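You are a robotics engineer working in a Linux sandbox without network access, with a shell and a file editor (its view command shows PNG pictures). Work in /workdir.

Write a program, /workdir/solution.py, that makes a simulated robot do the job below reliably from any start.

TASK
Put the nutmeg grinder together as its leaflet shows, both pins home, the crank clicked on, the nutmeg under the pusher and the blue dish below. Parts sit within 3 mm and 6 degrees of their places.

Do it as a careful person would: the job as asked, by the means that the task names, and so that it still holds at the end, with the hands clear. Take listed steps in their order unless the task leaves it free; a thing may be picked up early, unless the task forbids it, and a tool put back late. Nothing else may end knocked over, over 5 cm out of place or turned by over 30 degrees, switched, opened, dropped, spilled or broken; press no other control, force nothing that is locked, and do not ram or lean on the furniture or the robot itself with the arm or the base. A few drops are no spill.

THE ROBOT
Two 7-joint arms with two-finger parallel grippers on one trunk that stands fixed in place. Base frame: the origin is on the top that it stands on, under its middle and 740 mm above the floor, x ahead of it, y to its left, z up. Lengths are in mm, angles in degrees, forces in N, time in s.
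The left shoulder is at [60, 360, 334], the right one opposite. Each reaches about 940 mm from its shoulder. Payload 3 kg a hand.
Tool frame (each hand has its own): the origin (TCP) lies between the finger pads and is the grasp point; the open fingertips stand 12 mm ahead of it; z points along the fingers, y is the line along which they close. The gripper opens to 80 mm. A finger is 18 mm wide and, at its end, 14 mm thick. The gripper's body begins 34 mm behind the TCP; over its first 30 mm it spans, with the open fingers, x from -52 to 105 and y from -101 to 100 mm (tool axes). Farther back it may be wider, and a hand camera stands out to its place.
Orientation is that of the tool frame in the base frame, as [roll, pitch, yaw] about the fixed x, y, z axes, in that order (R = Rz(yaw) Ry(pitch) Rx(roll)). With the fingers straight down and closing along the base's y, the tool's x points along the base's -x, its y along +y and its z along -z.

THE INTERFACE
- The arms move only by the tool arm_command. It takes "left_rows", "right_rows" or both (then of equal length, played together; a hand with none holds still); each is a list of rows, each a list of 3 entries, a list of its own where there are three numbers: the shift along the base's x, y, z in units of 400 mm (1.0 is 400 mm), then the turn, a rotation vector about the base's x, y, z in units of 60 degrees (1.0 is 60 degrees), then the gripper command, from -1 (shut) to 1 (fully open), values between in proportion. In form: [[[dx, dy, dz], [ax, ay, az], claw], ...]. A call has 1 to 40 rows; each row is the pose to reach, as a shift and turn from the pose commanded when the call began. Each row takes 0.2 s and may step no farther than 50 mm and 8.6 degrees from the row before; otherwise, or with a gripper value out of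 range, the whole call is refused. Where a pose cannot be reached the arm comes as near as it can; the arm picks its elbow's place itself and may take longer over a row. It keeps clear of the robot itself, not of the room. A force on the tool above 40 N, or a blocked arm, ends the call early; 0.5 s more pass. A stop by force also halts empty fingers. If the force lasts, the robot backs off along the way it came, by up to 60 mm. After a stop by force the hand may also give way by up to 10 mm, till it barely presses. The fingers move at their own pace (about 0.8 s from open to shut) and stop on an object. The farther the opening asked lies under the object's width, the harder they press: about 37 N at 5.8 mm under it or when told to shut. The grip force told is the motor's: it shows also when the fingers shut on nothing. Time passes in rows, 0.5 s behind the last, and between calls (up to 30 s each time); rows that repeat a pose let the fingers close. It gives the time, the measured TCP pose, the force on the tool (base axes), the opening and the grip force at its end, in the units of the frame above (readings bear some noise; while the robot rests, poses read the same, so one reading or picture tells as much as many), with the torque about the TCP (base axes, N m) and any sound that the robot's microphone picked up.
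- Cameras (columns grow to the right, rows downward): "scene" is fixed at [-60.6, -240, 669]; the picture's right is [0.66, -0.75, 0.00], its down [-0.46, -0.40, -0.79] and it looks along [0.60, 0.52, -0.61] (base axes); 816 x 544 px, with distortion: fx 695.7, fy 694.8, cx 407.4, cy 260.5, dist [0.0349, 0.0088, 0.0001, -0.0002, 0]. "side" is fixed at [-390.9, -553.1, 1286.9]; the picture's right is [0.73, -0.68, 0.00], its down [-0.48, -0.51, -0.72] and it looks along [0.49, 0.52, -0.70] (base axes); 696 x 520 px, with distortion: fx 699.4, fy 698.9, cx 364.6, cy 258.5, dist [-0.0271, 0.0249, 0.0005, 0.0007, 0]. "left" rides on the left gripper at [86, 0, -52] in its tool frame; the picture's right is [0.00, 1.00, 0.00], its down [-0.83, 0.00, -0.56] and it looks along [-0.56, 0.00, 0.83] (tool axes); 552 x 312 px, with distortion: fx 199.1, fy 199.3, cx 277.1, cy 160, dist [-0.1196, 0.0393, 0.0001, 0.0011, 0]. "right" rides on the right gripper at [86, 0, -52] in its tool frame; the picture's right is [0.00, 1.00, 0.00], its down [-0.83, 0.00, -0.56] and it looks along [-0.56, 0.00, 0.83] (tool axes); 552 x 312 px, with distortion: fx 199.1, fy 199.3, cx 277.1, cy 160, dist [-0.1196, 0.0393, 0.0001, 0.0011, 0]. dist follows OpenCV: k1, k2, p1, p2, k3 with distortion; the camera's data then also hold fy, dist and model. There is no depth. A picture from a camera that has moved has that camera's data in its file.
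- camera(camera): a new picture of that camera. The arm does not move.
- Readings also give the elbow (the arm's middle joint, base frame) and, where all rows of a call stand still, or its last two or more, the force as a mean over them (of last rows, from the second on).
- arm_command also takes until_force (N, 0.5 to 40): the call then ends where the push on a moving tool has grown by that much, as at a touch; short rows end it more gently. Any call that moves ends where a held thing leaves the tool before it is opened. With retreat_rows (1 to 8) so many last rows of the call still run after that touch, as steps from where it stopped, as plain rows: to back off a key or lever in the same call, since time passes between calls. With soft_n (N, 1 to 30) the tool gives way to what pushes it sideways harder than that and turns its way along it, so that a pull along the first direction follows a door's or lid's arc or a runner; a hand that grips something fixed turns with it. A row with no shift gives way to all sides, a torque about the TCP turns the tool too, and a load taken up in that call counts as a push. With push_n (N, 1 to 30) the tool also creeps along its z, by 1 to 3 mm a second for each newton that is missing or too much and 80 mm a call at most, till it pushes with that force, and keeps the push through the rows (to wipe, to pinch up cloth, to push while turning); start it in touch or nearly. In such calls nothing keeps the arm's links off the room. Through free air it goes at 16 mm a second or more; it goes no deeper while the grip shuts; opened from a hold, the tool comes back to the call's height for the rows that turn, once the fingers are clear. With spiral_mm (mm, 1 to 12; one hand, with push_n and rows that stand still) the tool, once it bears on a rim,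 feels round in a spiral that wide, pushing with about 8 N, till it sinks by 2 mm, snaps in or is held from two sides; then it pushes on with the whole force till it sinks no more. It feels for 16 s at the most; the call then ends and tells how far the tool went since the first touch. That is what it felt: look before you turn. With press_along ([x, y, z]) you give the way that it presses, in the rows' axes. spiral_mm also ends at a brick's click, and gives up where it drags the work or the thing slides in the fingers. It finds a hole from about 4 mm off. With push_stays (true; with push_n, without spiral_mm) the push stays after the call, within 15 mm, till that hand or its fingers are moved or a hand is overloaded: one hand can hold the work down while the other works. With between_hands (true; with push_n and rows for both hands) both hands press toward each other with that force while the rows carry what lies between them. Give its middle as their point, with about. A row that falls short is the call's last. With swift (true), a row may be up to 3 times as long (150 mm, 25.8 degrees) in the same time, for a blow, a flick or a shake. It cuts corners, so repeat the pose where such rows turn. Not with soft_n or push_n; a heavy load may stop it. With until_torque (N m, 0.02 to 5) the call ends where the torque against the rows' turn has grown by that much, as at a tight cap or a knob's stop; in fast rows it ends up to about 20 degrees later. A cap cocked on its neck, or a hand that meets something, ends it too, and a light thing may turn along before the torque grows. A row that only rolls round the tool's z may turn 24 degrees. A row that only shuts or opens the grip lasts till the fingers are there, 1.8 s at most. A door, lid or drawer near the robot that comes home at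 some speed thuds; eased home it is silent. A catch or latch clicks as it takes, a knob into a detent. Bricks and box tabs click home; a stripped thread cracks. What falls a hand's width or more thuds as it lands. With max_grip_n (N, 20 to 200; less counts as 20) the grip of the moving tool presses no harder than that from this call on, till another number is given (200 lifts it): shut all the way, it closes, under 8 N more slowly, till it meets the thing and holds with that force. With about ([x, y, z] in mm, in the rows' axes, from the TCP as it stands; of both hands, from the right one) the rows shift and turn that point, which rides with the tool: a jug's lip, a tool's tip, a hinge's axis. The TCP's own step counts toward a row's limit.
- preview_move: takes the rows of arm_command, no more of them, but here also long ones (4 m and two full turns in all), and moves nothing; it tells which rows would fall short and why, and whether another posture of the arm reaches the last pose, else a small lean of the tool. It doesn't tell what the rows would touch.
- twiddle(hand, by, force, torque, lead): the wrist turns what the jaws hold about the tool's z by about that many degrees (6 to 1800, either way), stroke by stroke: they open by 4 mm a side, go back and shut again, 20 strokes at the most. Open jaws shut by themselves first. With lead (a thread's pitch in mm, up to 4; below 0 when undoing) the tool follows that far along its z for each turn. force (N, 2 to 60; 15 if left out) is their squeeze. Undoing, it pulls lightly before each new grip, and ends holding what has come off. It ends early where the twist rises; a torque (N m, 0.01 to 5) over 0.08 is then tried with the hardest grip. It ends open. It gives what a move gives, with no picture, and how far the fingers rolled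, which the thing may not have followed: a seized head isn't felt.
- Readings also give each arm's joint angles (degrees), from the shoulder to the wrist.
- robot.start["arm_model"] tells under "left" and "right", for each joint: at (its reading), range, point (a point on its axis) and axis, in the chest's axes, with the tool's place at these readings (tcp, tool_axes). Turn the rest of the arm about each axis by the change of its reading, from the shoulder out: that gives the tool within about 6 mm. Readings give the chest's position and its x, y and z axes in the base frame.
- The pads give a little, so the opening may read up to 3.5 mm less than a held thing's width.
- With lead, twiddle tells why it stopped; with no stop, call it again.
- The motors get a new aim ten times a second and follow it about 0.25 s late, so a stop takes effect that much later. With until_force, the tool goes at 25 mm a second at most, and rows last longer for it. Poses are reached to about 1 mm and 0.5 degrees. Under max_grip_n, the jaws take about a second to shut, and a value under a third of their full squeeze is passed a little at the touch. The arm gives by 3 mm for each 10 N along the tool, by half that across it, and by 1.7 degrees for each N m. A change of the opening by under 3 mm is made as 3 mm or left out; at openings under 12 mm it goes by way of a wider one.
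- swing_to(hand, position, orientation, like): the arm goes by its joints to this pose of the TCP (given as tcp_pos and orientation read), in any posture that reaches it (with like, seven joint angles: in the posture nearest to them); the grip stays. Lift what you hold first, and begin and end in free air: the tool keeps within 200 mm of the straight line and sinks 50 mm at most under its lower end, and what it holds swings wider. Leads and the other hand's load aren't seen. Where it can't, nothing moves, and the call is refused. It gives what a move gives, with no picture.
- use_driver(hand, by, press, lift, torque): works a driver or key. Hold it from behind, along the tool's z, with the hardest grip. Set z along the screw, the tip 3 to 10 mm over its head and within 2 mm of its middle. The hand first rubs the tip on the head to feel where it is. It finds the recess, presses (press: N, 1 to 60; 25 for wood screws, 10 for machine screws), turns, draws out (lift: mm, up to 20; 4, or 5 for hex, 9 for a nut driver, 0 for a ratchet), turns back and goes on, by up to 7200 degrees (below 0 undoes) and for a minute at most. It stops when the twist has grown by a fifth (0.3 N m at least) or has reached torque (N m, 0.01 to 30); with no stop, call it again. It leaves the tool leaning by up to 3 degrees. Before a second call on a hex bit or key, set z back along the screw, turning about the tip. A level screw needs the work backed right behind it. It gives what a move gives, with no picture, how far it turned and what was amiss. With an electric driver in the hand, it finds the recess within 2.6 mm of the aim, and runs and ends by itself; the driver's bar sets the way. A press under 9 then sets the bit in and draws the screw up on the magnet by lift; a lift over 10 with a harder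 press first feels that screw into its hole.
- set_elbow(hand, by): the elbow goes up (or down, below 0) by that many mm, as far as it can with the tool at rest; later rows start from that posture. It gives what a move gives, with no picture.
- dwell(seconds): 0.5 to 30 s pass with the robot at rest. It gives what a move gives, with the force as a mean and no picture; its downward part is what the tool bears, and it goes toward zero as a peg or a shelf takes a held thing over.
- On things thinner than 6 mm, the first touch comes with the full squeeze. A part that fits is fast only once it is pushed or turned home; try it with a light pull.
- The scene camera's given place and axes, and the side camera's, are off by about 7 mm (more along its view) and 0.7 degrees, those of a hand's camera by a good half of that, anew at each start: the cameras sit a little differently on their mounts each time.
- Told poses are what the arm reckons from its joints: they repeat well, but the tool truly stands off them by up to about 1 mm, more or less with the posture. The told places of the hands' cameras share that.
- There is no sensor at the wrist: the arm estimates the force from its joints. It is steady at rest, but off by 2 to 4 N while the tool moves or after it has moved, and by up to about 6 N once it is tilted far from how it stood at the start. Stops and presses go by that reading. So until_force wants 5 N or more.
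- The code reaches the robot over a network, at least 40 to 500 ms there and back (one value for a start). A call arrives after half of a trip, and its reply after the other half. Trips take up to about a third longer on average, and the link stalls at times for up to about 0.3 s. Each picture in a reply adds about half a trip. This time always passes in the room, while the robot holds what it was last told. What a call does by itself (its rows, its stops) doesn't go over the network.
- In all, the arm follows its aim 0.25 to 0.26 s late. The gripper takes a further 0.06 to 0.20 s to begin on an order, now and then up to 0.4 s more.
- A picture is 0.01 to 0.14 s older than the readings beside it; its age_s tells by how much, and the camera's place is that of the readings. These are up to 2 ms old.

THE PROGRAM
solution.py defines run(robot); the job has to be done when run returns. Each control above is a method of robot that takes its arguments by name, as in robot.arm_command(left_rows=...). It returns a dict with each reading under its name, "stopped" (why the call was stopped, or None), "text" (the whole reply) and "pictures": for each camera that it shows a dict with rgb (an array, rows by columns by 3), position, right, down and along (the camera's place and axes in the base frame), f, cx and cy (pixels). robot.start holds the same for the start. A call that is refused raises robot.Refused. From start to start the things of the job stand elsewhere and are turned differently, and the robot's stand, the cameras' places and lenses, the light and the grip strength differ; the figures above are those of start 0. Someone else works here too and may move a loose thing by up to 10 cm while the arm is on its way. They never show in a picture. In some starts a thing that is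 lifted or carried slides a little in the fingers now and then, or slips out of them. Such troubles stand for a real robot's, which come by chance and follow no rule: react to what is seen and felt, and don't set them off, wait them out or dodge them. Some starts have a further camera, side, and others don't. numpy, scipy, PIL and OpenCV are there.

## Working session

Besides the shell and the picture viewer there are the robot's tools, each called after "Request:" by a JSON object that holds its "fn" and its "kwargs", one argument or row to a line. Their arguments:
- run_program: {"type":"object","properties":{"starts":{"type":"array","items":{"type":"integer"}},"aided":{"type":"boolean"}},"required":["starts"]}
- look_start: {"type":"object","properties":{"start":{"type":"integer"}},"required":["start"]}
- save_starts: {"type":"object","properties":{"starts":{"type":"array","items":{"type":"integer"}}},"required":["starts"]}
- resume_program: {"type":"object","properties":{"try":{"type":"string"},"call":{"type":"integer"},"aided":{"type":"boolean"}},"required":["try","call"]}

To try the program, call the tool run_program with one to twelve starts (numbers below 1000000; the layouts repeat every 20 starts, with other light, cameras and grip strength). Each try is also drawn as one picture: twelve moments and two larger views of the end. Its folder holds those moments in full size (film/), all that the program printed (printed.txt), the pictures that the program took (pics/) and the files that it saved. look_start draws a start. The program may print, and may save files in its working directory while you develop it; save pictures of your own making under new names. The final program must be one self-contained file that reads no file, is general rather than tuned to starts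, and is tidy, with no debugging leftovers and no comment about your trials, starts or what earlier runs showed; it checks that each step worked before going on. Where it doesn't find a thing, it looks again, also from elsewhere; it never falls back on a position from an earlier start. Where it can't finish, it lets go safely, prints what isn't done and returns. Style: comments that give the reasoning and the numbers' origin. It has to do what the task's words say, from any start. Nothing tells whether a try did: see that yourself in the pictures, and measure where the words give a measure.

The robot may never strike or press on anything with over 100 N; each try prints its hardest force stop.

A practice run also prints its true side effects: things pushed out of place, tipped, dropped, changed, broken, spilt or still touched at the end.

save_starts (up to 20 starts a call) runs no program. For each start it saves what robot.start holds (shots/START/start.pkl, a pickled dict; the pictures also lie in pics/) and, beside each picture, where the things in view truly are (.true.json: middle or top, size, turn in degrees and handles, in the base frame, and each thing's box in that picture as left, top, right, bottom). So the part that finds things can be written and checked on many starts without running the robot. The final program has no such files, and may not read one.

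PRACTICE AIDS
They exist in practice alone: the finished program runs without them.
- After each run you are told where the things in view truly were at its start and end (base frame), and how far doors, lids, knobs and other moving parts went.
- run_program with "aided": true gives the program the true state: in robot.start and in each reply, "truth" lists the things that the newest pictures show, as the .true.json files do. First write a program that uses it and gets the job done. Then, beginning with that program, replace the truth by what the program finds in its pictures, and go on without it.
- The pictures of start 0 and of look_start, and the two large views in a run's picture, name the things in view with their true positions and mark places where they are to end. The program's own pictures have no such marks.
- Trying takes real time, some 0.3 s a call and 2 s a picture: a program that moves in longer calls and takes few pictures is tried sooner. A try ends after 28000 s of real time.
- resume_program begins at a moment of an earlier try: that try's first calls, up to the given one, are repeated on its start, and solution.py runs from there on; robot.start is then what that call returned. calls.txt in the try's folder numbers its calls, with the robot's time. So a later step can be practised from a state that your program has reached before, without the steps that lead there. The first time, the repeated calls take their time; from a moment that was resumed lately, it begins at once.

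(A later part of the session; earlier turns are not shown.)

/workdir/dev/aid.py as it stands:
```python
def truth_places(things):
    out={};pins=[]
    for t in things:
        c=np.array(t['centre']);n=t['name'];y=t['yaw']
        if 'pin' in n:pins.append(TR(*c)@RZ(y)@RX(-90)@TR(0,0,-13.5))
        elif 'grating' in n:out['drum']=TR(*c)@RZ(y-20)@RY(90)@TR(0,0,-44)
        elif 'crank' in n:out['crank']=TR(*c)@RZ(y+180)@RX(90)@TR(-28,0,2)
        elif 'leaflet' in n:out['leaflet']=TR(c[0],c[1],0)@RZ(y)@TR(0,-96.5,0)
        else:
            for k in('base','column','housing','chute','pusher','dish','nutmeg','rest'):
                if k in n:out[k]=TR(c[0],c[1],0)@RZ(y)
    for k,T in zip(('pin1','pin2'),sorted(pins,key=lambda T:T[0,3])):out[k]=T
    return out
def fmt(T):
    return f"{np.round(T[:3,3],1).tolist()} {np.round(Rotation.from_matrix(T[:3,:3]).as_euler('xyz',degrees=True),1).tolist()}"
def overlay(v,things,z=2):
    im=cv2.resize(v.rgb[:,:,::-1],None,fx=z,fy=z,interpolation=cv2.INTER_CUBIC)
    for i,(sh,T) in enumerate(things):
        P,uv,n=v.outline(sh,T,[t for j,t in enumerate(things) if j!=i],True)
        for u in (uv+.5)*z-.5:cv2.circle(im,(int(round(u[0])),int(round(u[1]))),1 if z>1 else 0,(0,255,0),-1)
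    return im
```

Request:
{"fn": "run_program", "kwargs": {
  "starts": [124,125,126,127,128,129,130,131,132,133,134,135]
}}

```text
start 124: the program ran to its end; ended at 954 s after 664 calls; force stops 0; side effects: none; picture: runs/076_start124/film.png
truly, at the start (base frame, mm): iron grinder base middle [396.0, 313.0, 20.0], turned -4.0 degrees; square column middle [265.0, 282.0, 40.0], turned 33.0 degrees; lock pin middle [427.0, 154.0, 19.0], turned 1.0 degrees; grinder housing middle [192.0, 266.0, 47.0], turned -170.0 degrees; lock pin middle [477.0, 155.0, 19.0], turned 1.0 degrees; grating drum middle [552.0, 170.0, 39.0], turned -159.0 degrees; feed chute middle [526.0, 295.0, 21.0], turned 55.0 degrees; round nutmeg middle [238.0, 149.0, 11.0], turned 119.0 degrees; wooden pusher middle [598.0, 317.0, 30.0], turned -32.0 degrees; blue catch dish middle [682.0, 348.0, 12.0], turned 124.0 degrees; red grinder crank middle [294.0, 184.0, 14.0], turned -87.0 degrees; grinder leaflet middle [445.0, 554.0, 133.0], turned 0.0 degrees; drum rest middle [492.0, 169.0, 11.0], turned 1.0 degrees
truly, at the end (base frame, mm): iron grinder base middle [383.0, 370.0, 20.0], turned -7.0 degrees; square column middle [349.0, 373.0, 56.0], turned -7.0 degrees; lock pin middle [348.0, 364.0, 83.0], turned -7.0 degrees; grinder housing middle [347.0, 373.0, 119.0], turned -7.0 degrees; lock pin middle [348.0, 364.0, 29.0], turned -7.0 degrees; grating drum middle [347.0, 373.0, 124.0], turned 84.0 degrees; feed chute middle [350.0, 373.0, 175.0], turned -7.0 degrees; round nutmeg middle [351.0, 376.0, 157.0], turned -36.0 degrees; wooden pusher middle [350.0, 372.0, 198.0], turned -97.0 degrees; blue catch dish middle [416.0, 365.0, 23.0],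 turned -92.0 degrees; red grinder crank middle [296.0, 380.0, 96.0], turned -89.0 degrees
looking: the base has moved between the pictures

start 125: the program ran to its end; ended at 1042 s after 624 calls; force stops 0; side effects: none; picture: runs/076_start125/film.png
truly, at the start (base frame, mm): iron grinder base middle [465.0, 355.0, 20.0], turned 2.0 degrees; square column middle [209.0, 343.0, 40.0], turned 177.0 degrees; lock pin middle [382.0, 156.0, 19.0], turned -2.0 degrees; grinder housing middle [313.0, 404.0, 47.0], turned -64.0 degrees; lock pin middle [432.0, 155.0, 19.0], turned -2.0 degrees; grating drum middle [507.0, 167.0, 39.0], turned -161.0 degrees; feed chute middle [325.0, 322.0, 21.0], turned 75.0 degrees; round nutmeg middle [532.0, 270.0, 11.0], turned 108.0 degrees; wooden pusher middle [588.0, 416.0, 30.0], turned -3.0 degrees; blue catch dish middle [625.0, 311.0, 12.0], turned -129.0 degrees; red grinder crank middle [246.0, 227.0, 14.0], turned -91.0 degrees; grinder leaflet middle [398.0, 576.0, 133.0], turned 2.0 degrees; drum rest middle [447.0, 169.0, 11.0], turned -2.0 degrees
truly, at the end (base frame, mm): iron grinder base middle [465.0, 355.0, 20.0], turned 2.0 degrees; square column middle [431.0, 353.0, 56.0], turned 2.0 degrees; lock pin middle [432.0, 344.0, 29.0], turned 2.0 degrees; grinder housing middle [430.0, 353.0, 119.0], turned 2.0 degrees; lock pin middle [432.0, 344.0, 83.0], turned 2.0 degrees; grating drum middle [430.0, 353.0, 124.0], turned 92.0 degrees; feed chute middle [432.0, 353.0, 175.0], turned -88.0 degrees; round nutmeg middle [433.0, 357.0, 157.0], turned 48.0 degrees; wooden pusher middle [431.0, 352.0, 197.0], turned 2.0 degrees; blue catch dish middle [498.0, 355.0, 23.0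], turned -96.0 degrees; red grinder crank middle [378.0, 351.0, 96.0], turned -44.0 degrees

start 126: the program ran to its end; ended at 1296 s after 708 calls; force stops 1, the hardest at 40 N; side effects: none; picture: runs/076_start126/film.png
truly, at the start (base frame, mm): iron grinder base middle [380.0, 332.0, 20.0], turned 173.0 degrees; square column middle [199.0, 280.0, 40.0], turned -41.0 degrees; lock pin middle [432.0, 162.0, 19.0], turned -3.0 degrees; grinder housing middle [234.0, 376.0, 47.0], turned 165.0 degrees; lock pin middle [482.0, 159.0, 19.0], turned -3.0 degrees; grating drum middle [558.0, 170.0, 39.0], turned -162.0 degrees; feed chute middle [401.0, 428.0, 21.0], turned 2.0 degrees; round nutmeg middle [215.0, 134.0, 11.0], turned -159.0 degrees; wooden pusher middle [546.0, 439.0, 30.0], turned 162.0 degrees; blue catch dish middle [577.0, 363.0, 12.0], turned -173.0 degrees; red grinder crank middle [323.0, 151.0, 14.0], turned -101.0 degrees; grinder leaflet middle [468.0, 574.0, 133.0], turned -2.0 degrees; drum rest middle [498.0, 173.0, 11.0], turned -3.0 degrees
truly, at the end (base frame, mm): iron grinder base middle [419.0, 331.0, 20.0], turned -2.0 degrees; square column middle [385.0, 332.0, 56.0], turned -3.0 degrees; lock pin middle [385.0, 323.0, 29.0], turned -1.0 degrees; grinder housing middle [384.0, 332.0, 119.0], turned -3.0 degrees; lock pin middle [385.0, 323.0, 83.0], turned -2.0 degrees; grating drum middle [383.0, 332.0, 124.0], turned 88.0 degrees; feed chute middle [386.0, 332.0, 175.0], turned -3.0 degrees; round nutmeg middle [386.0, 336.0, 157.0], turned -163.0 degrees; wooden pusher middle [386.0, 332.0, 197.0], turned 87.0 degrees; blue catch dish middle [453.0, 329.0, 23.0], turned 155.0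 degrees; red grinder crank middle [332.0, 335.0, 97.0], turned -73.0 degrees
pusher: the pusher has slid in the fingers

start 127: the program ran to its end; ended at 944 s after 630 calls; force stops 0; side effects: none; picture: runs/076_start127/film.png
truly, at the start (base frame, mm): iron grinder base middle [425.0, 376.0, 20.0], turned -10.0 degrees; square column middle [271.0, 382.0, 40.0], turned 24.0 degrees; lock pin middle [385.0, 147.0, 19.0], turned -1.0 degrees; grinder housing middle [219.0, 306.0, 47.0], turned -47.0 degrees; lock pin middle [435.0, 146.0, 19.0], turned -1.0 degrees; grating drum middle [510.0, 159.0, 39.0], turned -161.0 degrees; feed chute middle [405.0, 264.0, 21.0], turned 175.0 degrees; round nutmeg middle [330.0, 278.0, 11.0], turned -146.0 degrees; wooden pusher middle [545.0, 280.0, 30.0], turned -38.0 degrees; blue catch dish middle [656.0, 344.0, 12.0], turned 180.0 degrees; red grinder crank middle [243.0, 161.0, 14.0], turned -86.0 degrees; grinder leaflet middle [433.0, 570.0, 133.0], turned 0.0 degrees; drum rest middle [450.0, 160.0, 11.0], turned -1.0 degrees
truly, at the end (base frame, mm): iron grinder base middle [425.0, 376.0, 20.0], turned -10.0 degrees; square column middle [391.0, 382.0, 56.0], turned -10.0 degrees; lock pin middle [389.0, 373.0, 83.0], turned -9.0 degrees; grinder housing middle [389.0, 382.0, 119.0], turned -10.0 degrees; lock pin middle [389.0, 373.0, 29.0], turned -12.0 degrees; grating drum middle [389.0, 383.0, 124.0], turned 80.0 degrees; feed chute middle [391.0, 382.0, 175.0], turned 170.0 degrees; round nutmeg middle [392.0, 386.0, 157.0], turned -157.0 degrees; wooden pusher middle [391.0, 382.0, 197.0], turned -100.0 degrees; blue catch dish middle [457.0, 370.0, 23.0], turned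 80.0 degrees; red grinder crank middle [338.0, 391.0, 97.0], turned 39.0 degrees

start 128: the program ran to its end; ended at 1278 s after 747 calls; force stops 0; side effects: none; picture: runs/076_start128/film.png
truly, at the start (base frame, mm): iron grinder base middle [445.0, 473.0, 20.0], turned -7.0 degrees; square column middle [187.0, 469.0, 40.0], turned -9.0 degrees; lock pin middle [431.0, 242.0, 19.0], turned 1.0 degrees; grinder housing middle [282.0, 468.0, 47.0], turned 119.0 degrees; lock pin middle [481.0, 243.0, 19.0], turned 1.0 degrees; grating drum middle [556.0, 258.0, 39.0], turned -159.0 degrees; feed chute middle [577.0, 431.0, 21.0], turned -79.0 degrees; round nutmeg middle [339.0, 247.0, 11.0], turned 112.0 degrees; wooden pusher middle [600.0, 515.0, 30.0], turned -53.0 degrees; blue catch dish middle [705.0, 342.0, 12.0], turned -61.0 degrees; red grinder crank middle [231.0, 331.0, 14.0], turned -57.0 degrees; grinder leaflet middle [426.0, 673.0, 133.0], turned -3.0 degrees; drum rest middle [496.0, 257.0, 11.0], turned 1.0 degrees
truly, at the end (base frame, mm): iron grinder base middle [445.0, 473.0, 20.0], turned -7.0 degrees; square column middle [412.0, 478.0, 56.0], turned -8.0 degrees; lock pin middle [411.0, 468.0, 29.0], turned -8.0 degrees; grinder housing middle [410.0, 478.0, 119.0], turned -8.0 degrees; lock pin middle [411.0, 469.0, 83.0], turned -8.0 degrees; grating drum middle [410.0, 478.0, 124.0], turned -98.0 degrees; feed chute middle [412.0, 478.0, 175.0], turned -97.0 degrees; round nutmeg middle [414.0, 474.0, 157.0], turned 42.0 degrees; wooden pusher middle [412.0, 478.0, 197.0], turned 83.0 degrees; blue catch dish middle [478.0, 468.0, 24.0], turned 141.0 degrees; red grinder crank middle [359.0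, 485.0, 97.0], turned 27.0 degrees
crank: the crank slipped out of the fingers
crank: the grinder is not where it was

start 129: the program ran to its end; ended at 1226 s after 805 calls; force stops 0; side effects: none; picture: runs/076_start129/film.png
truly, at the start (base frame, mm): iron grinder base middle [433.0, 300.0, 20.0], turned -170.0 degrees; square column middle [279.0, 239.0, 40.0], turned 159.0 degrees; lock pin middle [389.0, 113.0, 19.0], turned -3.0 degrees; grinder housing middle [191.0, 270.0, 47.0], turned -152.0 degrees; lock pin middle [439.0, 110.0, 19.0], turned -3.0 degrees; grating drum middle [514.0, 119.0, 39.0], turned -163.0 degrees; feed chute middle [642.0, 295.0, 21.0], turned 62.0 degrees; round nutmeg middle [666.0, 127.0, 11.0], turned 178.0 degrees; wooden pusher middle [566.0, 296.0, 30.0], turned -175.0 degrees; blue catch dish middle [672.0, 387.0, 12.0], turned -100.0 degrees; red grinder crank middle [241.0, 89.0, 14.0], turned -86.0 degrees; grinder leaflet middle [399.0, 512.0, 133.0], turned 5.0 degrees; drum rest middle [455.0, 123.0, 11.0], turned -3.0 degrees
truly, at the end (base frame, mm): iron grinder base middle [433.0, 301.0, 20.0], turned 5.0 degrees; square column middle [399.0, 298.0, 56.0], turned -175.0 degrees; lock pin middle [400.0, 289.0, 83.0], turned 3.0 degrees; grinder housing middle [397.0, 298.0, 119.0], turned 3.0 degrees; lock pin middle [400.0, 288.0, 29.0], turned 6.0 degrees; grating drum middle [397.0, 298.0, 124.0], turned 93.0 degrees; feed chute middle [400.0, 298.0, 175.0], turned 93.0 degrees; round nutmeg middle [402.0, 294.0, 157.0], turned -177.0 degrees; wooden pusher middle [399.0, 298.0, 197.0], turned 3.0 degrees; blue catch dish middle [465.0, 304.0, 23.0], turned -65.0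 degrees; red grinder crank middle [346.0, 295.0, 97.0], turned 68.0 degrees
pin1: the pin1 has slid in the fingers
housing: the housing slipped out of the fingers
housing: the housing has slid in the fingers
pusher: the pusher has slid in the fingers

start 130: the program ran to its end; ended at 1247 s after 675 calls; force stops 0; side effects: none; picture: runs/076_start130/film.png
truly, at the start (base frame, mm): iron grinder base middle [445.0, 387.0, 20.0], turned -10.0 degrees; square column middle [312.0, 348.0, 40.0], turned -148.0 degrees; lock pin middle [412.0, 190.0, 19.0], turned 5.0 degrees; grinder housing middle [165.0, 239.0, 47.0], turned 161.0 degrees; lock pin middle [462.0, 195.0, 19.0], turned 5.0 degrees; grating drum middle [535.0, 216.0, 39.0], turned -155.0 degrees; feed chute middle [661.0, 178.0, 21.0], turned 41.0 degrees; round nutmeg middle [612.0, 416.0, 11.0], turned 113.0 degrees; wooden pusher middle [600.0, 321.0, 30.0], turned 149.0 degrees; blue catch dish middle [699.0, 388.0, 12.0], turned -42.0 degrees; red grinder crank middle [294.0, 205.0, 14.0], turned -73.0 degrees; grinder leaflet middle [438.0, 566.0, 133.0], turned 0.0 degrees; drum rest middle [475.0, 211.0, 11.0], turned 5.0 degrees
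truly, at the end (base frame, mm): iron grinder base middle [445.0, 387.0, 20.0], turned -10.0 degrees; square column middle [412.0, 393.0, 56.0], turned 170.0 degrees; lock pin middle [411.0, 384.0, 83.0], turned -9.0 degrees; grinder housing middle [410.0, 393.0, 119.0], turned -10.0 degrees; lock pin middle [410.0, 384.0, 29.0], turned -11.0 degrees; grating drum middle [410.0, 394.0, 124.0], turned 80.0 degrees; feed chute middle [413.0, 393.0, 175.0], turned -10.0 degrees; round nutmeg middle [413.0, 397.0, 157.0], turned 73.0 degrees; wooden pusher middle [412.0, 393.0, 197.0], turned 80.0 degrees; blue catch dish middle [477.0, 382.0, 23.0], turned -142.0 degrees; red grinder crank middle [360.0, 403.0, 96.0], turned -63.0 degrees
housing: not where it was: housing

start 131: the program ran to its end; ended at 1224 s after 832 calls; force stops 0; side effects: none; picture: runs/076_start131/film.png
truly, at the start (base frame, mm): iron grinder base middle [369.0, 245.0, 20.0], turned -25.0 degrees; square column middle [190.0, 165.0, 40.0], turned 31.0 degrees; lock pin middle [418.0, 67.0, 19.0], turned 0.0 degrees; grinder housing middle [216.0, 292.0, 47.0], turned 39.0 degrees; lock pin middle [468.0, 67.0, 19.0], turned 0.0 degrees; grating drum middle [543.0, 82.0, 39.0], turned -160.0 degrees; feed chute middle [583.0, 311.0, 21.0], turned 24.0 degrees; round nutmeg middle [668.0, 122.0, 11.0], turned -106.0 degrees; wooden pusher middle [583.0, 235.0, 30.0], turned 119.0 degrees; blue catch dish middle [656.0, 56.0, 12.0], turned -177.0 degrees; red grinder crank middle [260.0, 83.0, 14.0], turned -82.0 degrees; grinder leaflet middle [460.0, 464.0, 133.0], turned 2.0 degrees; drum rest middle [483.0, 82.0, 11.0], turned 0.0 degrees
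truly, at the end (base frame, mm): iron grinder base middle [369.0, 245.0, 20.0], turned -25.0 degrees; square column middle [338.0, 259.0, 56.0], turned 155.0 degrees; lock pin middle [335.0, 251.0, 83.0], turned -24.0 degrees; grinder housing middle [337.0, 260.0, 119.0], turned -25.0 degrees; lock pin middle [334.0, 250.0, 29.0], turned -26.0 degrees; grating drum middle [337.0, 260.0, 124.0], turned 65.0 degrees; feed chute middle [339.0, 258.0, 175.0], turned -115.0 degrees; round nutmeg middle [338.0, 255.0, 157.0], turned -133.0 degrees; wooden pusher middle [340.0, 259.0, 197.0], turned 65.0 degrees; blue catch dish middle [399.0, 231.0, 23.0], turned -141.0 degrees; red grinder crank middle [290.0, 282.0, 96.0], turned -92.0 degrees
pin1: the pin1 has slid in the fingers
pin2: the pin2 does not go in
drum: the drum has slid in the fingers
crank: the crank has slid in the fingers

start 132: the program ran to its end; ended at 1335 s after 805 calls; force stops 0; side effects: none; picture: runs/076_start132/film.png
truly, at the start (base frame, mm): iron grinder base middle [445.0, 381.0, 20.0], turned -1.0 degrees; square column middle [573.0, 344.0, 40.0], turned 108.0 degrees; lock pin middle [418.0, 217.0, 19.0], turned 0.0 degrees; grinder housing middle [217.0, 466.0, 47.0], turned 111.0 degrees; lock pin middle [468.0, 217.0, 19.0], turned 0.0 degrees; grating drum middle [543.0, 232.0, 39.0], turned -160.0 degrees; feed chute middle [591.0, 408.0, 21.0], turned 160.0 degrees; round nutmeg middle [579.0, 146.0, 11.0], turned 105.0 degrees; wooden pusher middle [680.0, 349.0, 30.0], turned 17.0 degrees; blue catch dish middle [673.0, 196.0, 12.0], turned 54.0 degrees; red grinder crank middle [267.0, 264.0, 14.0], turned -125.0 degrees; grinder leaflet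 middle [410.0, 627.0, 133.0], turned -1.0 degrees; drum rest middle [483.0, 232.0, 11.0], turned 0.0 degrees
truly, at the end (base frame, mm): iron grinder base middle [445.0, 381.0, 20.0], turned -1.0 degrees; square column middle [411.0, 382.0, 56.0], turned -3.0 degrees; lock pin middle [411.0, 372.0, 29.0], turned 0.0 degrees; grinder housing middle [409.0, 382.0, 119.0], turned -3.0 degrees; lock pin middle [411.0, 373.0, 83.0], turned -4.0 degrees; grating drum middle [409.0, 383.0, 124.0], turned -93.0 degrees; feed chute middle [412.0, 382.0, 175.0], turned 87.0 degrees; round nutmeg middle [412.0, 383.0, 157.0], turned 102.0 degrees; wooden pusher middle [413.0, 381.0, 198.0], turned -3.0 degrees; blue catch dish middle [478.0, 379.0, 23.0], turned 50.0 degrees; red grinder crank middle [358.0, 385.0, 96.0], turned 81.0 degrees
housing: the housing slipped out of the fingers
crank: the grinder is not where it was
crank: the crank slipped out of the fingers
crank: the fingers met something on their way to the crank

start 133: the program ran to its end; ended at 1019 s after 665 calls; force stops 1, the hardest at 40 N; side effects: none; picture: runs/076_start133/film.png
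truly, at the start (base frame, mm): iron grinder base middle [368.0, 352.0, 20.0], turned -175.0 degrees; square column middle [213.0, 293.0, 40.0], turned -115.0 degrees; lock pin middle [455.0, 176.0, 19.0], turned 0.0 degrees; grinder housing middle [220.0, 414.0, 47.0], turned -70.0 degrees; lock pin middle [505.0, 176.0, 19.0], turned 0.0 degrees; grating drum middle [579.0, 191.0, 39.0], turned -159.0 degrees; feed chute middle [515.0, 426.0, 21.0], turned -99.0 degrees; round nutmeg middle [295.0, 242.0, 11.0], turned -39.0 degrees; wooden pusher middle [575.0, 328.0, 30.0], turned 77.0 degrees; blue catch dish middle [629.0, 414.0, 12.0], turned 113.0 degrees; red grinder crank middle [226.0, 173.0, 14.0], turned -96.0 degrees; grinder leaflet middle [441.0, 576.0, 133.0], turned 2.0 degrees; drum rest middle [519.0, 191.0, 11.0], turned 0.0 degrees
truly, at the end (base frame, mm): iron grinder base middle [387.0, 353.0, 20.0], turned 2.0 degrees; square column middle [353.0, 351.0, 56.0], turned 2.0 degrees; lock pin middle [353.0, 342.0, 83.0], turned 3.0 degrees; grinder housing middle [351.0, 351.0, 119.0], turned 3.0 degrees; lock pin middle [354.0, 342.0, 29.0], turned 1.0 degrees; grating drum middle [350.0, 351.0, 124.0], turned 93.0 degrees; feed chute middle [353.0, 351.0, 175.0], turned -177.0 degrees; round nutmeg middle [352.0, 350.0, 157.0], turned -36.0 degrees; wooden pusher middle [354.0, 352.0, 198.0], turned 3.0 degrees; blue catch dish middle [420.0, 354.0, 23.0], turned 145.0 degrees; red grinder crank middle [299.0, 348.0, 96.0], turned 81.0 degrees

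start 134: the program ran to its end; ended at 1061 s after 706 calls; force stops 0; side effects: none; picture: runs/076_start134/film.png
truly, at the start (base frame, mm): iron grinder base middle [474.0, 355.0, 20.0], turned -151.0 degrees; square column middle [274.0, 372.0, 40.0], turned 135.0 degrees; lock pin middle [392.0, 155.0, 19.0], turned 5.0 degrees; grinder housing middle [253.0, 284.0, 47.0], turned 18.0 degrees; lock pin middle [442.0, 159.0, 19.0], turned 5.0 degrees; grating drum middle [515.0, 179.0, 39.0], turned -155.0 degrees; feed chute middle [662.0, 282.0, 21.0], turned 63.0 degrees; round nutmeg middle [306.0, 436.0, 11.0], turned -65.0 degrees; wooden pusher middle [645.0, 421.0, 30.0], turned 22.0 degrees; blue catch dish middle [665.0, 135.0, 12.0], turned -90.0 degrees; red grinder crank middle [214.0, 155.0, 14.0], turned -65.0 degrees; grinder leaflet middle [457.0, 581.0, 133.0], turned -1.0 degrees; drum rest middle [456.0, 175.0, 11.0], turned 5.0 degrees
truly, at the end (base frame, mm): iron grinder base middle [474.0, 375.0, 20.0], turned -1.0 degrees; square column middle [441.0, 375.0, 56.0], turned -1.0 degrees; lock pin middle [441.0, 366.0, 29.0], turned -1.0 degrees; grinder housing middle [439.0, 374.0, 119.0], turned -1.0 degrees; lock pin middle [441.0, 365.0, 83.0], turned 0.0 degrees; grating drum middle [439.0, 374.0, 124.0], turned 90.0 degrees; feed chute middle [442.0, 374.0, 175.0], turned -1.0 degrees; round nutmeg middle [442.0, 370.0, 157.0], turned -64.0 degrees; wooden pusher middle [442.0, 375.0, 197.0], turned -1.0 degrees; blue catch dish middle [507.0, 374.0, 23.0], turned -61.0 degrees; red grinder crank middle [388.0, 375.0, 97.0], turned 30.0 degrees
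chute: the fingers did not get the chute

start 135: the program ran to its end; ended at 1022 s after 691 calls; force stops 0; side effects: none; picture: runs/076_start135/film.png
truly, at the start (base frame, mm): iron grinder base middle [445.0, 350.0, 20.0], turned 2.0 degrees; square column middle [283.0, 420.0, 40.0], turned 34.0 degrees; lock pin middle [383.0, 159.0, 19.0], turned -2.0 degrees; grinder housing middle [216.0, 315.0, 47.0], turned -163.0 degrees; lock pin middle [433.0, 157.0, 19.0], turned -2.0 degrees; grating drum middle [509.0, 170.0, 39.0], turned -161.0 degrees; feed chute middle [300.0, 278.0, 21.0], turned -89.0 degrees; round nutmeg middle [423.0, 262.0, 11.0], turned 125.0 degrees; wooden pusher middle [572.0, 286.0, 30.0], turned 68.0 degrees; blue catch dish middle [609.0, 390.0, 12.0], turned 75.0 degrees; red grinder crank middle [229.0, 221.0, 14.0], turned -97.0 degrees; grinder leaflet middle [440.0, 583.0, 133.0], turned 0.0 degrees; drum rest middle [449.0, 171.0, 11.0], turned -2.0 degrees
truly, at the end (base frame, mm): iron grinder base middle [405.0, 351.0, 20.0], turned 0.0 degrees; square column middle [371.0, 351.0, 56.0], turned 0.0 degrees; lock pin middle [371.0, 342.0, 29.0], turned 0.0 degrees; grinder housing middle [369.0, 351.0, 119.0], turned 0.0 degrees; lock pin middle [371.0, 342.0, 83.0], turned 0.0 degrees; grating drum middle [368.0, 351.0, 124.0], turned 90.0 degrees; feed chute middle [370.0, 351.0, 175.0], turned 90.0 degrees; round nutmeg middle [372.0, 355.0, 157.0], turned 65.0 degrees; wooden pusher middle [369.0, 350.0, 197.0], turned 0.0 degrees; blue catch dish middle [439.0, 351.0, 23.0], turned 74.0 degrees; red grinder crank middle [316.0, 351.0, 97.0], turned 49.0 degrees
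dish: the dish has slid in the fingers
```

```bash
cd /workdir; cat dev/d.sh; for s in 126 133; do echo == $s; ls runs/076_start$s; grep -n -i "force\b\|stopped\|above" runs/076_start$s/calls.txt | head; done
```

```text
#!/bin/bash
# dev/d.sh RUN_START [from-pattern] [to-pattern]: short log, or the full one between patterns
f=runs/$(printf %03d $((10#${1%_*})))_start${1#*_}/dbg.txt
if [ -z "$2" ]; then grep -v '^cal\|push \|\[look\|  grinder\|  part\|truth-mine\|^found\|  before\|  grip\|  still\|would fall\|  down\|  stands\|  click False\|   way' $f | awk '!/^  load/ && (!/^  stayed/ || /SLID/)' | sed 's/^\(take [a-z0-9]* [a-z]* [0-9.]* [0-9]*\).*/\1/; s/^\(  peck [0-9]* [A-Za-z]* [-0-9.]*\).*/\1/; s/^  click True \([0-9.]*\).*/  click \1/' | cut -c1-150 | awk '/^  /{printf " |%s",substr($0,2);next}{printf "\n%s",$0}'; echo; else sed -n "/$2/,/${3:-^cpu}/p" $f | grep -v '  push \|would fall' | cut -c1-170; fi
== 126
calls.txt
dbg.txt
film
film.png
log.pkl
pics
printed.txt
solution.py
states.pkl
== 133
calls.txt
dbg.txt
film
film.png
log.pkl
pics
printed.txt
solution.py
states.pkl
```

```bash
cd /workdir; cat dev/dbg.py | head -80; cat dev/lg.py | head -40
```

```text
import pickle,time as _time,traceback as _tb,copy as _copy
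STATES={}
LOG=[];TRUTH={};LAST=[''];OUT=[None]
def dbg(*a):
    if OUT[0] is None:OUT[0]=open('dbg.txt','w')
    print(*a,flush=True,file=OUT[0])
    if not str(a[0]).startswith(' '):LAST[0]=' '.join(map(str,a[:2]))
def dbg_call(j,control,args,r):
    j.calls=getattr(j,'calls',0)+1
    STATES[j.calls]=_copy.deepcopy(dict(job={k:v for k,v in vars(j).items() if k not in('robot','reply','arms','left','right')},
        arms=[{k:(vars(v) if k=='mount' else v) for k,v in vars(a).items() if k not in('job','robot','chain','other')} for a in j.arms],q=[a.read('joint angles') for a in j.arms]))
    if r.get('stopped') and 'until_force' not in args:dbg('   stop:',control,r['stopped'])
    for l in r['text'].split('\n'):
        if 'heard' in l or 'short' in l:dbg('   #',j.calls,l[:200])
def dbg_look(a,r):
    TRUTH['now']=r.get('truth')
    p=r['pictures'][a.hand];LOG.append((f"{getattr(a.job,'calls',0)} {LAST[0]}",{k:p[k] for k in('position','right','down','along','f','fy','cx','cy','dist','rgb')},a.T,a.width,dict(a.job.places),a.load,a.grip,a.mount.fix.copy()));dbg(f'  [look {len(LOG)-1} call {a.job.calls} t {a.job.reply["time"]:.0f}]')
def dbg_truth(j):
    dbg('found',{n:(T[:2,3].round().tolist(),round(yaw_of(T))) for n,T in j.places.items()})
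def dbg_end(j):
    pickle.dump(LOG,open('log.pkl','wb'));pickle.dump(STATES,open('states.pkl','wb'));dbg('cpu',round(_time.process_time()))
MID={'pin':(0,0,13.5),'column':(0,0,40),'housing':(-2,0,46.5),'drum':(0,0,44),'chute':(0,0,21),'nutmeg':(0,0,11),'pusher':(0,0,30),'dish':(0,0,12),'base':(0,0,20),'crank':(28,0,-2)}
def true_mid(name,near):
    key={'drum':'grating','base':'iron'}.get(kind(name),kind(name))
    c=[np.array(t['centre'],float) for t in (TRUTH.get('now') or []) if key in t['name']]
    return min(c,key=lambda p:np.linalg.norm(p-near)) if c else None
def dbg_held(a):
    mine=apply(a.T@a.grip,MID[kind(a.load)]);t=true_mid(a.load,mine)
    if t is not None:dbg('     truth-mine',(t-mine).round(1),'truth in tool',apply(inv(a.T),t).round(1))
def dbg_seen(j,name):
    mine=apply(j.places[name],MID[kind(name)]);t=true_mid(name,mine)
    if t is not None:dbg('     truth-mine',name,(t-mine).round(1))

_run=run;_J=[];_init=Job.__init__
def _init2(self,robot):_init(self,robot);_J.append(self)
Job.__init__=_init2
def run(robot):
    try:_run(robot)
    except Exception:dbg_end(_J[0]);raise
def dbg_true(name,near):
    key={'drum':'grating','base':'iron'}.get(kind(name),kind(name))
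    for t in TRUTH.get('now') or []:
        if key in t['name']:dbg('  TRUE',name,t['centre'],'yaw',t['yaw'],'tilt',t.get('tilt'),t.get('foot_top_z'))
def dbg_facing(j,name,views):
    T=j.places[name];sc=others(j.places,name);o=[]
    for a in (0,90) if name=='column' else SQUARE:
        b=resting(name,T@RZ(a),1,8);fit([b],views,(2,),sc);o.append(round(float(hole_votes(b.T,views,sc) if name=='column' else b.score),3))
    dbg('  facing',name,len(views),o)
import sys;sys.path.insert(0,'/workdir/dev')
from core import *
exec(open('/workdir/dev/aid.py').read())
import pickle,glob
def load(run):
    r=str(run).split('_');d=glob.glob(f'/workdir/runs/{int(r[0]):03d}_'+('start'+r[1] if r[1:] else '*'))[0];out=[]
    for tag,pic,tool,w,places,ld,grip,fix in pickle.load(open(d+'/log.pkl','rb')):
        m=Mount(.2,.05);m.fix=fix;m.kept=fix.copy();v=View(pic,m,tool,w,[(SHAPES[ld],tool@grip)] if ld else []);v.load=ld;P=dict(places)
        if ld:P[ld]=tool@grip
        out.append((tag,v,P))
    return out
if __name__=='__main__':
    L=load(sys.argv[1])
    if len(sys.argv)<3:print([(i,l[0][:20]) for i,l in enumerate(L)])
    else:
        z=float(sys.argv[3]) if len(sys.argv)>3 else 1.4
        ims=[]
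        for i in map(int,sys.argv[2].split(',')):
            tag,v,P=L[i];im=overlay(v,[(SHAPES[k],T) for k,T in P.items()],2) if len(sys.argv)<5 else cv2.resize(v.rgb[:,:,::-1],None,fx=2,fy=2,interpolation=cv2.INTER_CUBIC)
            im=cv2.resize(im[:,150:-150],None,fx=z/2,fy=z/2,interpolation=cv2.INTER_AREA);cv2.putText(im,f'{i} {tag}',(5,20),0,.6,(255,0,255),2);ims.append(im)
        n=3 if z<1.6 else 2
        while len(ims)%n and len(ims)>n:ims.append(ims[0]*0)
        cv2.imwrite('/workdir/pics/a.png',np.vstack([np.hstack(ims[k:k+n]) for k in range(0,len(ims),n)]))
```

```bash
cd /workdir; for s in 126 133; do echo == $s; grep -n -B8 -A6 "stop:" runs/076_start$s/dbg.txt | cut -c1-200 | head -50; done; echo; echo == 134; grep -n -B22 -A14 "did not get" runs/076_start134/dbg.txt | cut -c1-200 | head -70; cat runs/076_start134/printed.txt | head
```

```text
== 126
26-  grip 44.2 [2.2 1.5 0.7] [  2.8  15.5   5.3 155.6  57.8  16.   34.2]
27-  [look 12 call 62 t 167]
28-  load base [-0.4  0.4 -0.3 -0.1 -0.2 -0.2] 0.57 377 44.2
29-  [look 13 call 64 t 170]
30-  stayed 0.97 353 
31-  load base [-0.7  0.7 -0.7 -0.1 -0.1 -0.2] 0.55 384 44.2
32-   way left 15 57 1
33-  down [419.8, 331.4, 0.3] [-0.3, -0.2, -2.3] [  0.    0.5 -18.4]
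34:   stop: arm_command stopped in row 1 (left hand): the force on the tool passed its limit at 40 N (the readings are from after the stop); the commanded pose is now the measured one
35-  [look 14 call 72 t 195]
36-  stands [-0.9 -0.4 -0.  -0.   0.  -0.1] 0.59
37-take chute left 8.0 0 [400.4, 428.3, 32.0] [180.0, -15.0, -87.8] -> [550.0, 278.0, 32.0] [-180.0, -15.0, -135.0]
38-  [look 15 call 78 t 210]
39-  before [-0.7 -0.2  0.   0.   0.  -0.1] 0.64 186
40-  grip 35.5 [-1.3 -0.2 -0.8] [ -6.5  14.8  -1.8 156.4  56.6  18.1  28.2]
== 133
27-  grip 44.1 [-0.9  1.3 -0.5] [  3.7  14.7  -1.5 156.   72.3  21.1  26.4]
28-  [look 12 call 60 t 148]
29-  load base [-0.3  0.1 -0.2  0.1 -0.2 -0. ] 0.57 402 44.1
30-  [look 13 call 62 t 149]
31-  stayed 0.95 377 
32-  load base [-0.3  0.3 -0.3  0.1 -0.2  0. ] 0.57 402 44.1
33-   way left 15 50 0
34-  down [387.7, 353.5, 0.5] [0.0, -0.2, 2.0] [  0.6  -1.5 -15.5]
35:   stop: arm_command stopped in row 1 (left hand): the force on the tool passed its limit at 40 N (the readings are from after the stop); the commanded pose is now the measured one
36-  [look 14 call 71 t 171]
37-  stands [ 0.7  0.7  0.  -0.  -0.  -0.1] 0.57
38-take column left 8.0 0 [213.5, 292.7, 70.0] [-180.0, -50.0, 154.9] -> [514.0, 323.0, 70.0] [-180.0, -50.0, -90.0]
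39-  [look 15 call 75 t 178]
40-  before [ 0.8  0.1 -0.   0.   0.  -0.1] 0.47 96
41-  grip 29.6 [ 1.4 -0.7  2. ] [ 16.9   8.1   7.  162.6  -2.3  59.4   1.2]

== 134
373-  part crank [-0.2 -1.   1.1  0.5  0.3 -3.9] 0.42 229 1.0
374-  seen crank 0.46 [-0.   0.4 10.5] 697.5
375-  plumb 10.5 ('left', np.float64(8.0), '[484.5, 374.0, 125.1] [180.0, 34.7, -0.1]')
376-  rim 49.7 [ 2.6 -2.2 -0.3]
377-  [look 70 call 470 t 722]
378-  grinder [-0.1 -0.4 -0.   0.  -0.  -0.5] 0.47 641
379-  part column [ 0.2 -0.8 -0.  -0.  -0.  -0.1] 0.59 24 0.0
380-  part housing [ 0.1 -0.3 -0.1  0.1 -0.4 -0.1] 0.61 104 0.0
381-  part crank [-0.2 -0.  -0.3 -0.1  0.2 -0.5] 0.34 9 0.0
382-  seen crank 0.0 [0. 0. 0.] 721.5
383-  [look 71 call 475 t 731]
384-  grinder [ 0.  -0.1  0.   0.   0.   0. ] 0.46 1607
385-  part column [ 0.4 -1.  -0.   0.  -0.   0.3] 0.58 43 0.0
386-  part housing [-0.   1.   0.1 -0.1  0.5 -0. ] 0.54 400 0.0
387-  part crank [ 0.4 -0.3 -0.6 -0.   0.1  0. ] 0.45 176 1.0
388-  seen crank 0.46 [0.6 0.6 0.9] 731.1
389-  plumb -0.9 False
390-done crank [0.6 0.6 0.9] 731.1
391-take chute left 8.0 0 [662.8, 281.8, 32.0] [180.0, -5.0, -116.7] -> [441.8, 373.6, 185.1] [180.0, -4.8, 179.5]
392-  [look 72 call 481 t 741]
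393-  before [-1.  -0.2  0.   0.  -0.  -0.4] 0.65 186
394-  grip 0.0 [-0.1 -2.   0.4] [ -4.2  38.8  10.8 111.5  -4.6  32.3  71.6]
395:TROUBLE chute the fingers did not get the chute 491
396-  [look 73 call 496 t 762]
397-  [look 74 call 498 t 766]
398-  [look 75 call 501 t 770]
399-  [look 76 call 503 t 772]
400-  [look 77 call 506 t 777]
401-  [look 78 call 511 t 786]
402-  still nutmeg 0.66 88
403-  still pusher 0.52 556
404-  still dish 0.47 624
405-  still chute 0.07 786
406-  still base 0.5 3861
407-locate chute [(0.58, [671.0, 361.0, 21.0]), (0.38, [672.0, 363.0, 18.0]), (0.16, [683.0, 392.0, 18.0]), (0.15, [659.0, 333.0, 21.0])]
408-  [look 79 call 516 t 796]
409-  [look 80 call 518 t 798]
chute: the fingers did not get the chute
```

```bash
cd /workdir; for s in $(seq 124 135); do echo -n "$s: "; grep "   way" runs/076_start$s/dbg.txt | awk '{printf "%s/%s ",$3,$5}'; grep -c "no way" runs/076_start$s/dbg.txt; done
```

```text
124: 15/1 15/16 15/6 15/14 15/25 15/68 8/31 15/28 15/58 15/32 15/52 0
125: 15/4 15/26 15/5 15/35 15/59 15/14 8/57 15/98 8/67 15/86 15/11 0
126: 15/1 15/1 15/0 15/12 15/14 15/14 15/38 15/153 8/95 15/37 15/70 8/33 15/64 15/61 15/61 15/43 15/0 0
127: 15/15 15/0 15/27 15/5 15/10 15/28 8/39 15/34 15/43 15/44 15/6 0
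128: 15/8 15/0 15/0 15/10 15/13 15/38 15/24 15/42 15/38 15/33 15/63 15/45 15/89 0
129: 15/0 15/1 15/10 15/14 15/14 15/28 15/8 15/17 15/19 15/19 15/8 15/9 15/25 15/17 15/44 15/53 15/97 8/65 15/74 15/74 15/58 15/60 0
130: 15/98 8/51 15/1 15/11 15/39 15/11 15/13 15/22 15/52 15/60 15/43 15/44 0
131: 15/0 15/34 15/66 8/30 15/66 8/30 15/34 15/3 15/18 15/16 15/16 15/19 15/17 15/43 15/43 15/17 8/53 8/52 8/52 8/52 15/33 15/73 15/37 15/50 8/4 0
132: 15/0 15/6 15/3 8/0 3/0 8/54 15/28 15/9 15/7 15/20 8/27 15/636 15/25 8/452 3/233 15/33 15/196 8/165 15/73 15/69 0
133: 15/0 15/3 15/0 15/34 15/4 15/16 15/32 15/105 8/15 15/31 15/56 15/38 15/1 0
134: 15/0 15/0 15/26 15/7 15/32 15/36 15/86 8/10 15/78 8/52 15/79 15/19 0
135: 15/0 15/0 15/11 15/12 15/12 15/20 8/30 15/40 15/52 15/48 15/0 15/16 15/16 15/1 0
```

```bash
cd /workdir; sed -n 60,74p runs/076_start126/calls.txt | cut -c1-400; grep -n "def put_down" -A48 src/i_job.py; grep -n "def release" -A28 src/g_arm.py src/i_job.py
```

```text
60 166.0 s arm_command
61 167.1 s arm_command
62 167.5 s camera
63 169.6 s arm_command
64 170.0 s camera
65 175.0 s arm_command
66 179.3 s arm_command
67 183.2 s arm_command
68 190.0 s arm_command
69 191.4 s arm_command
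70 193.5 s arm_command
71 195.4 s arm_command
72 195.8 s camera
73 199.2 s preview_move
74 199.6 s preview_move
```

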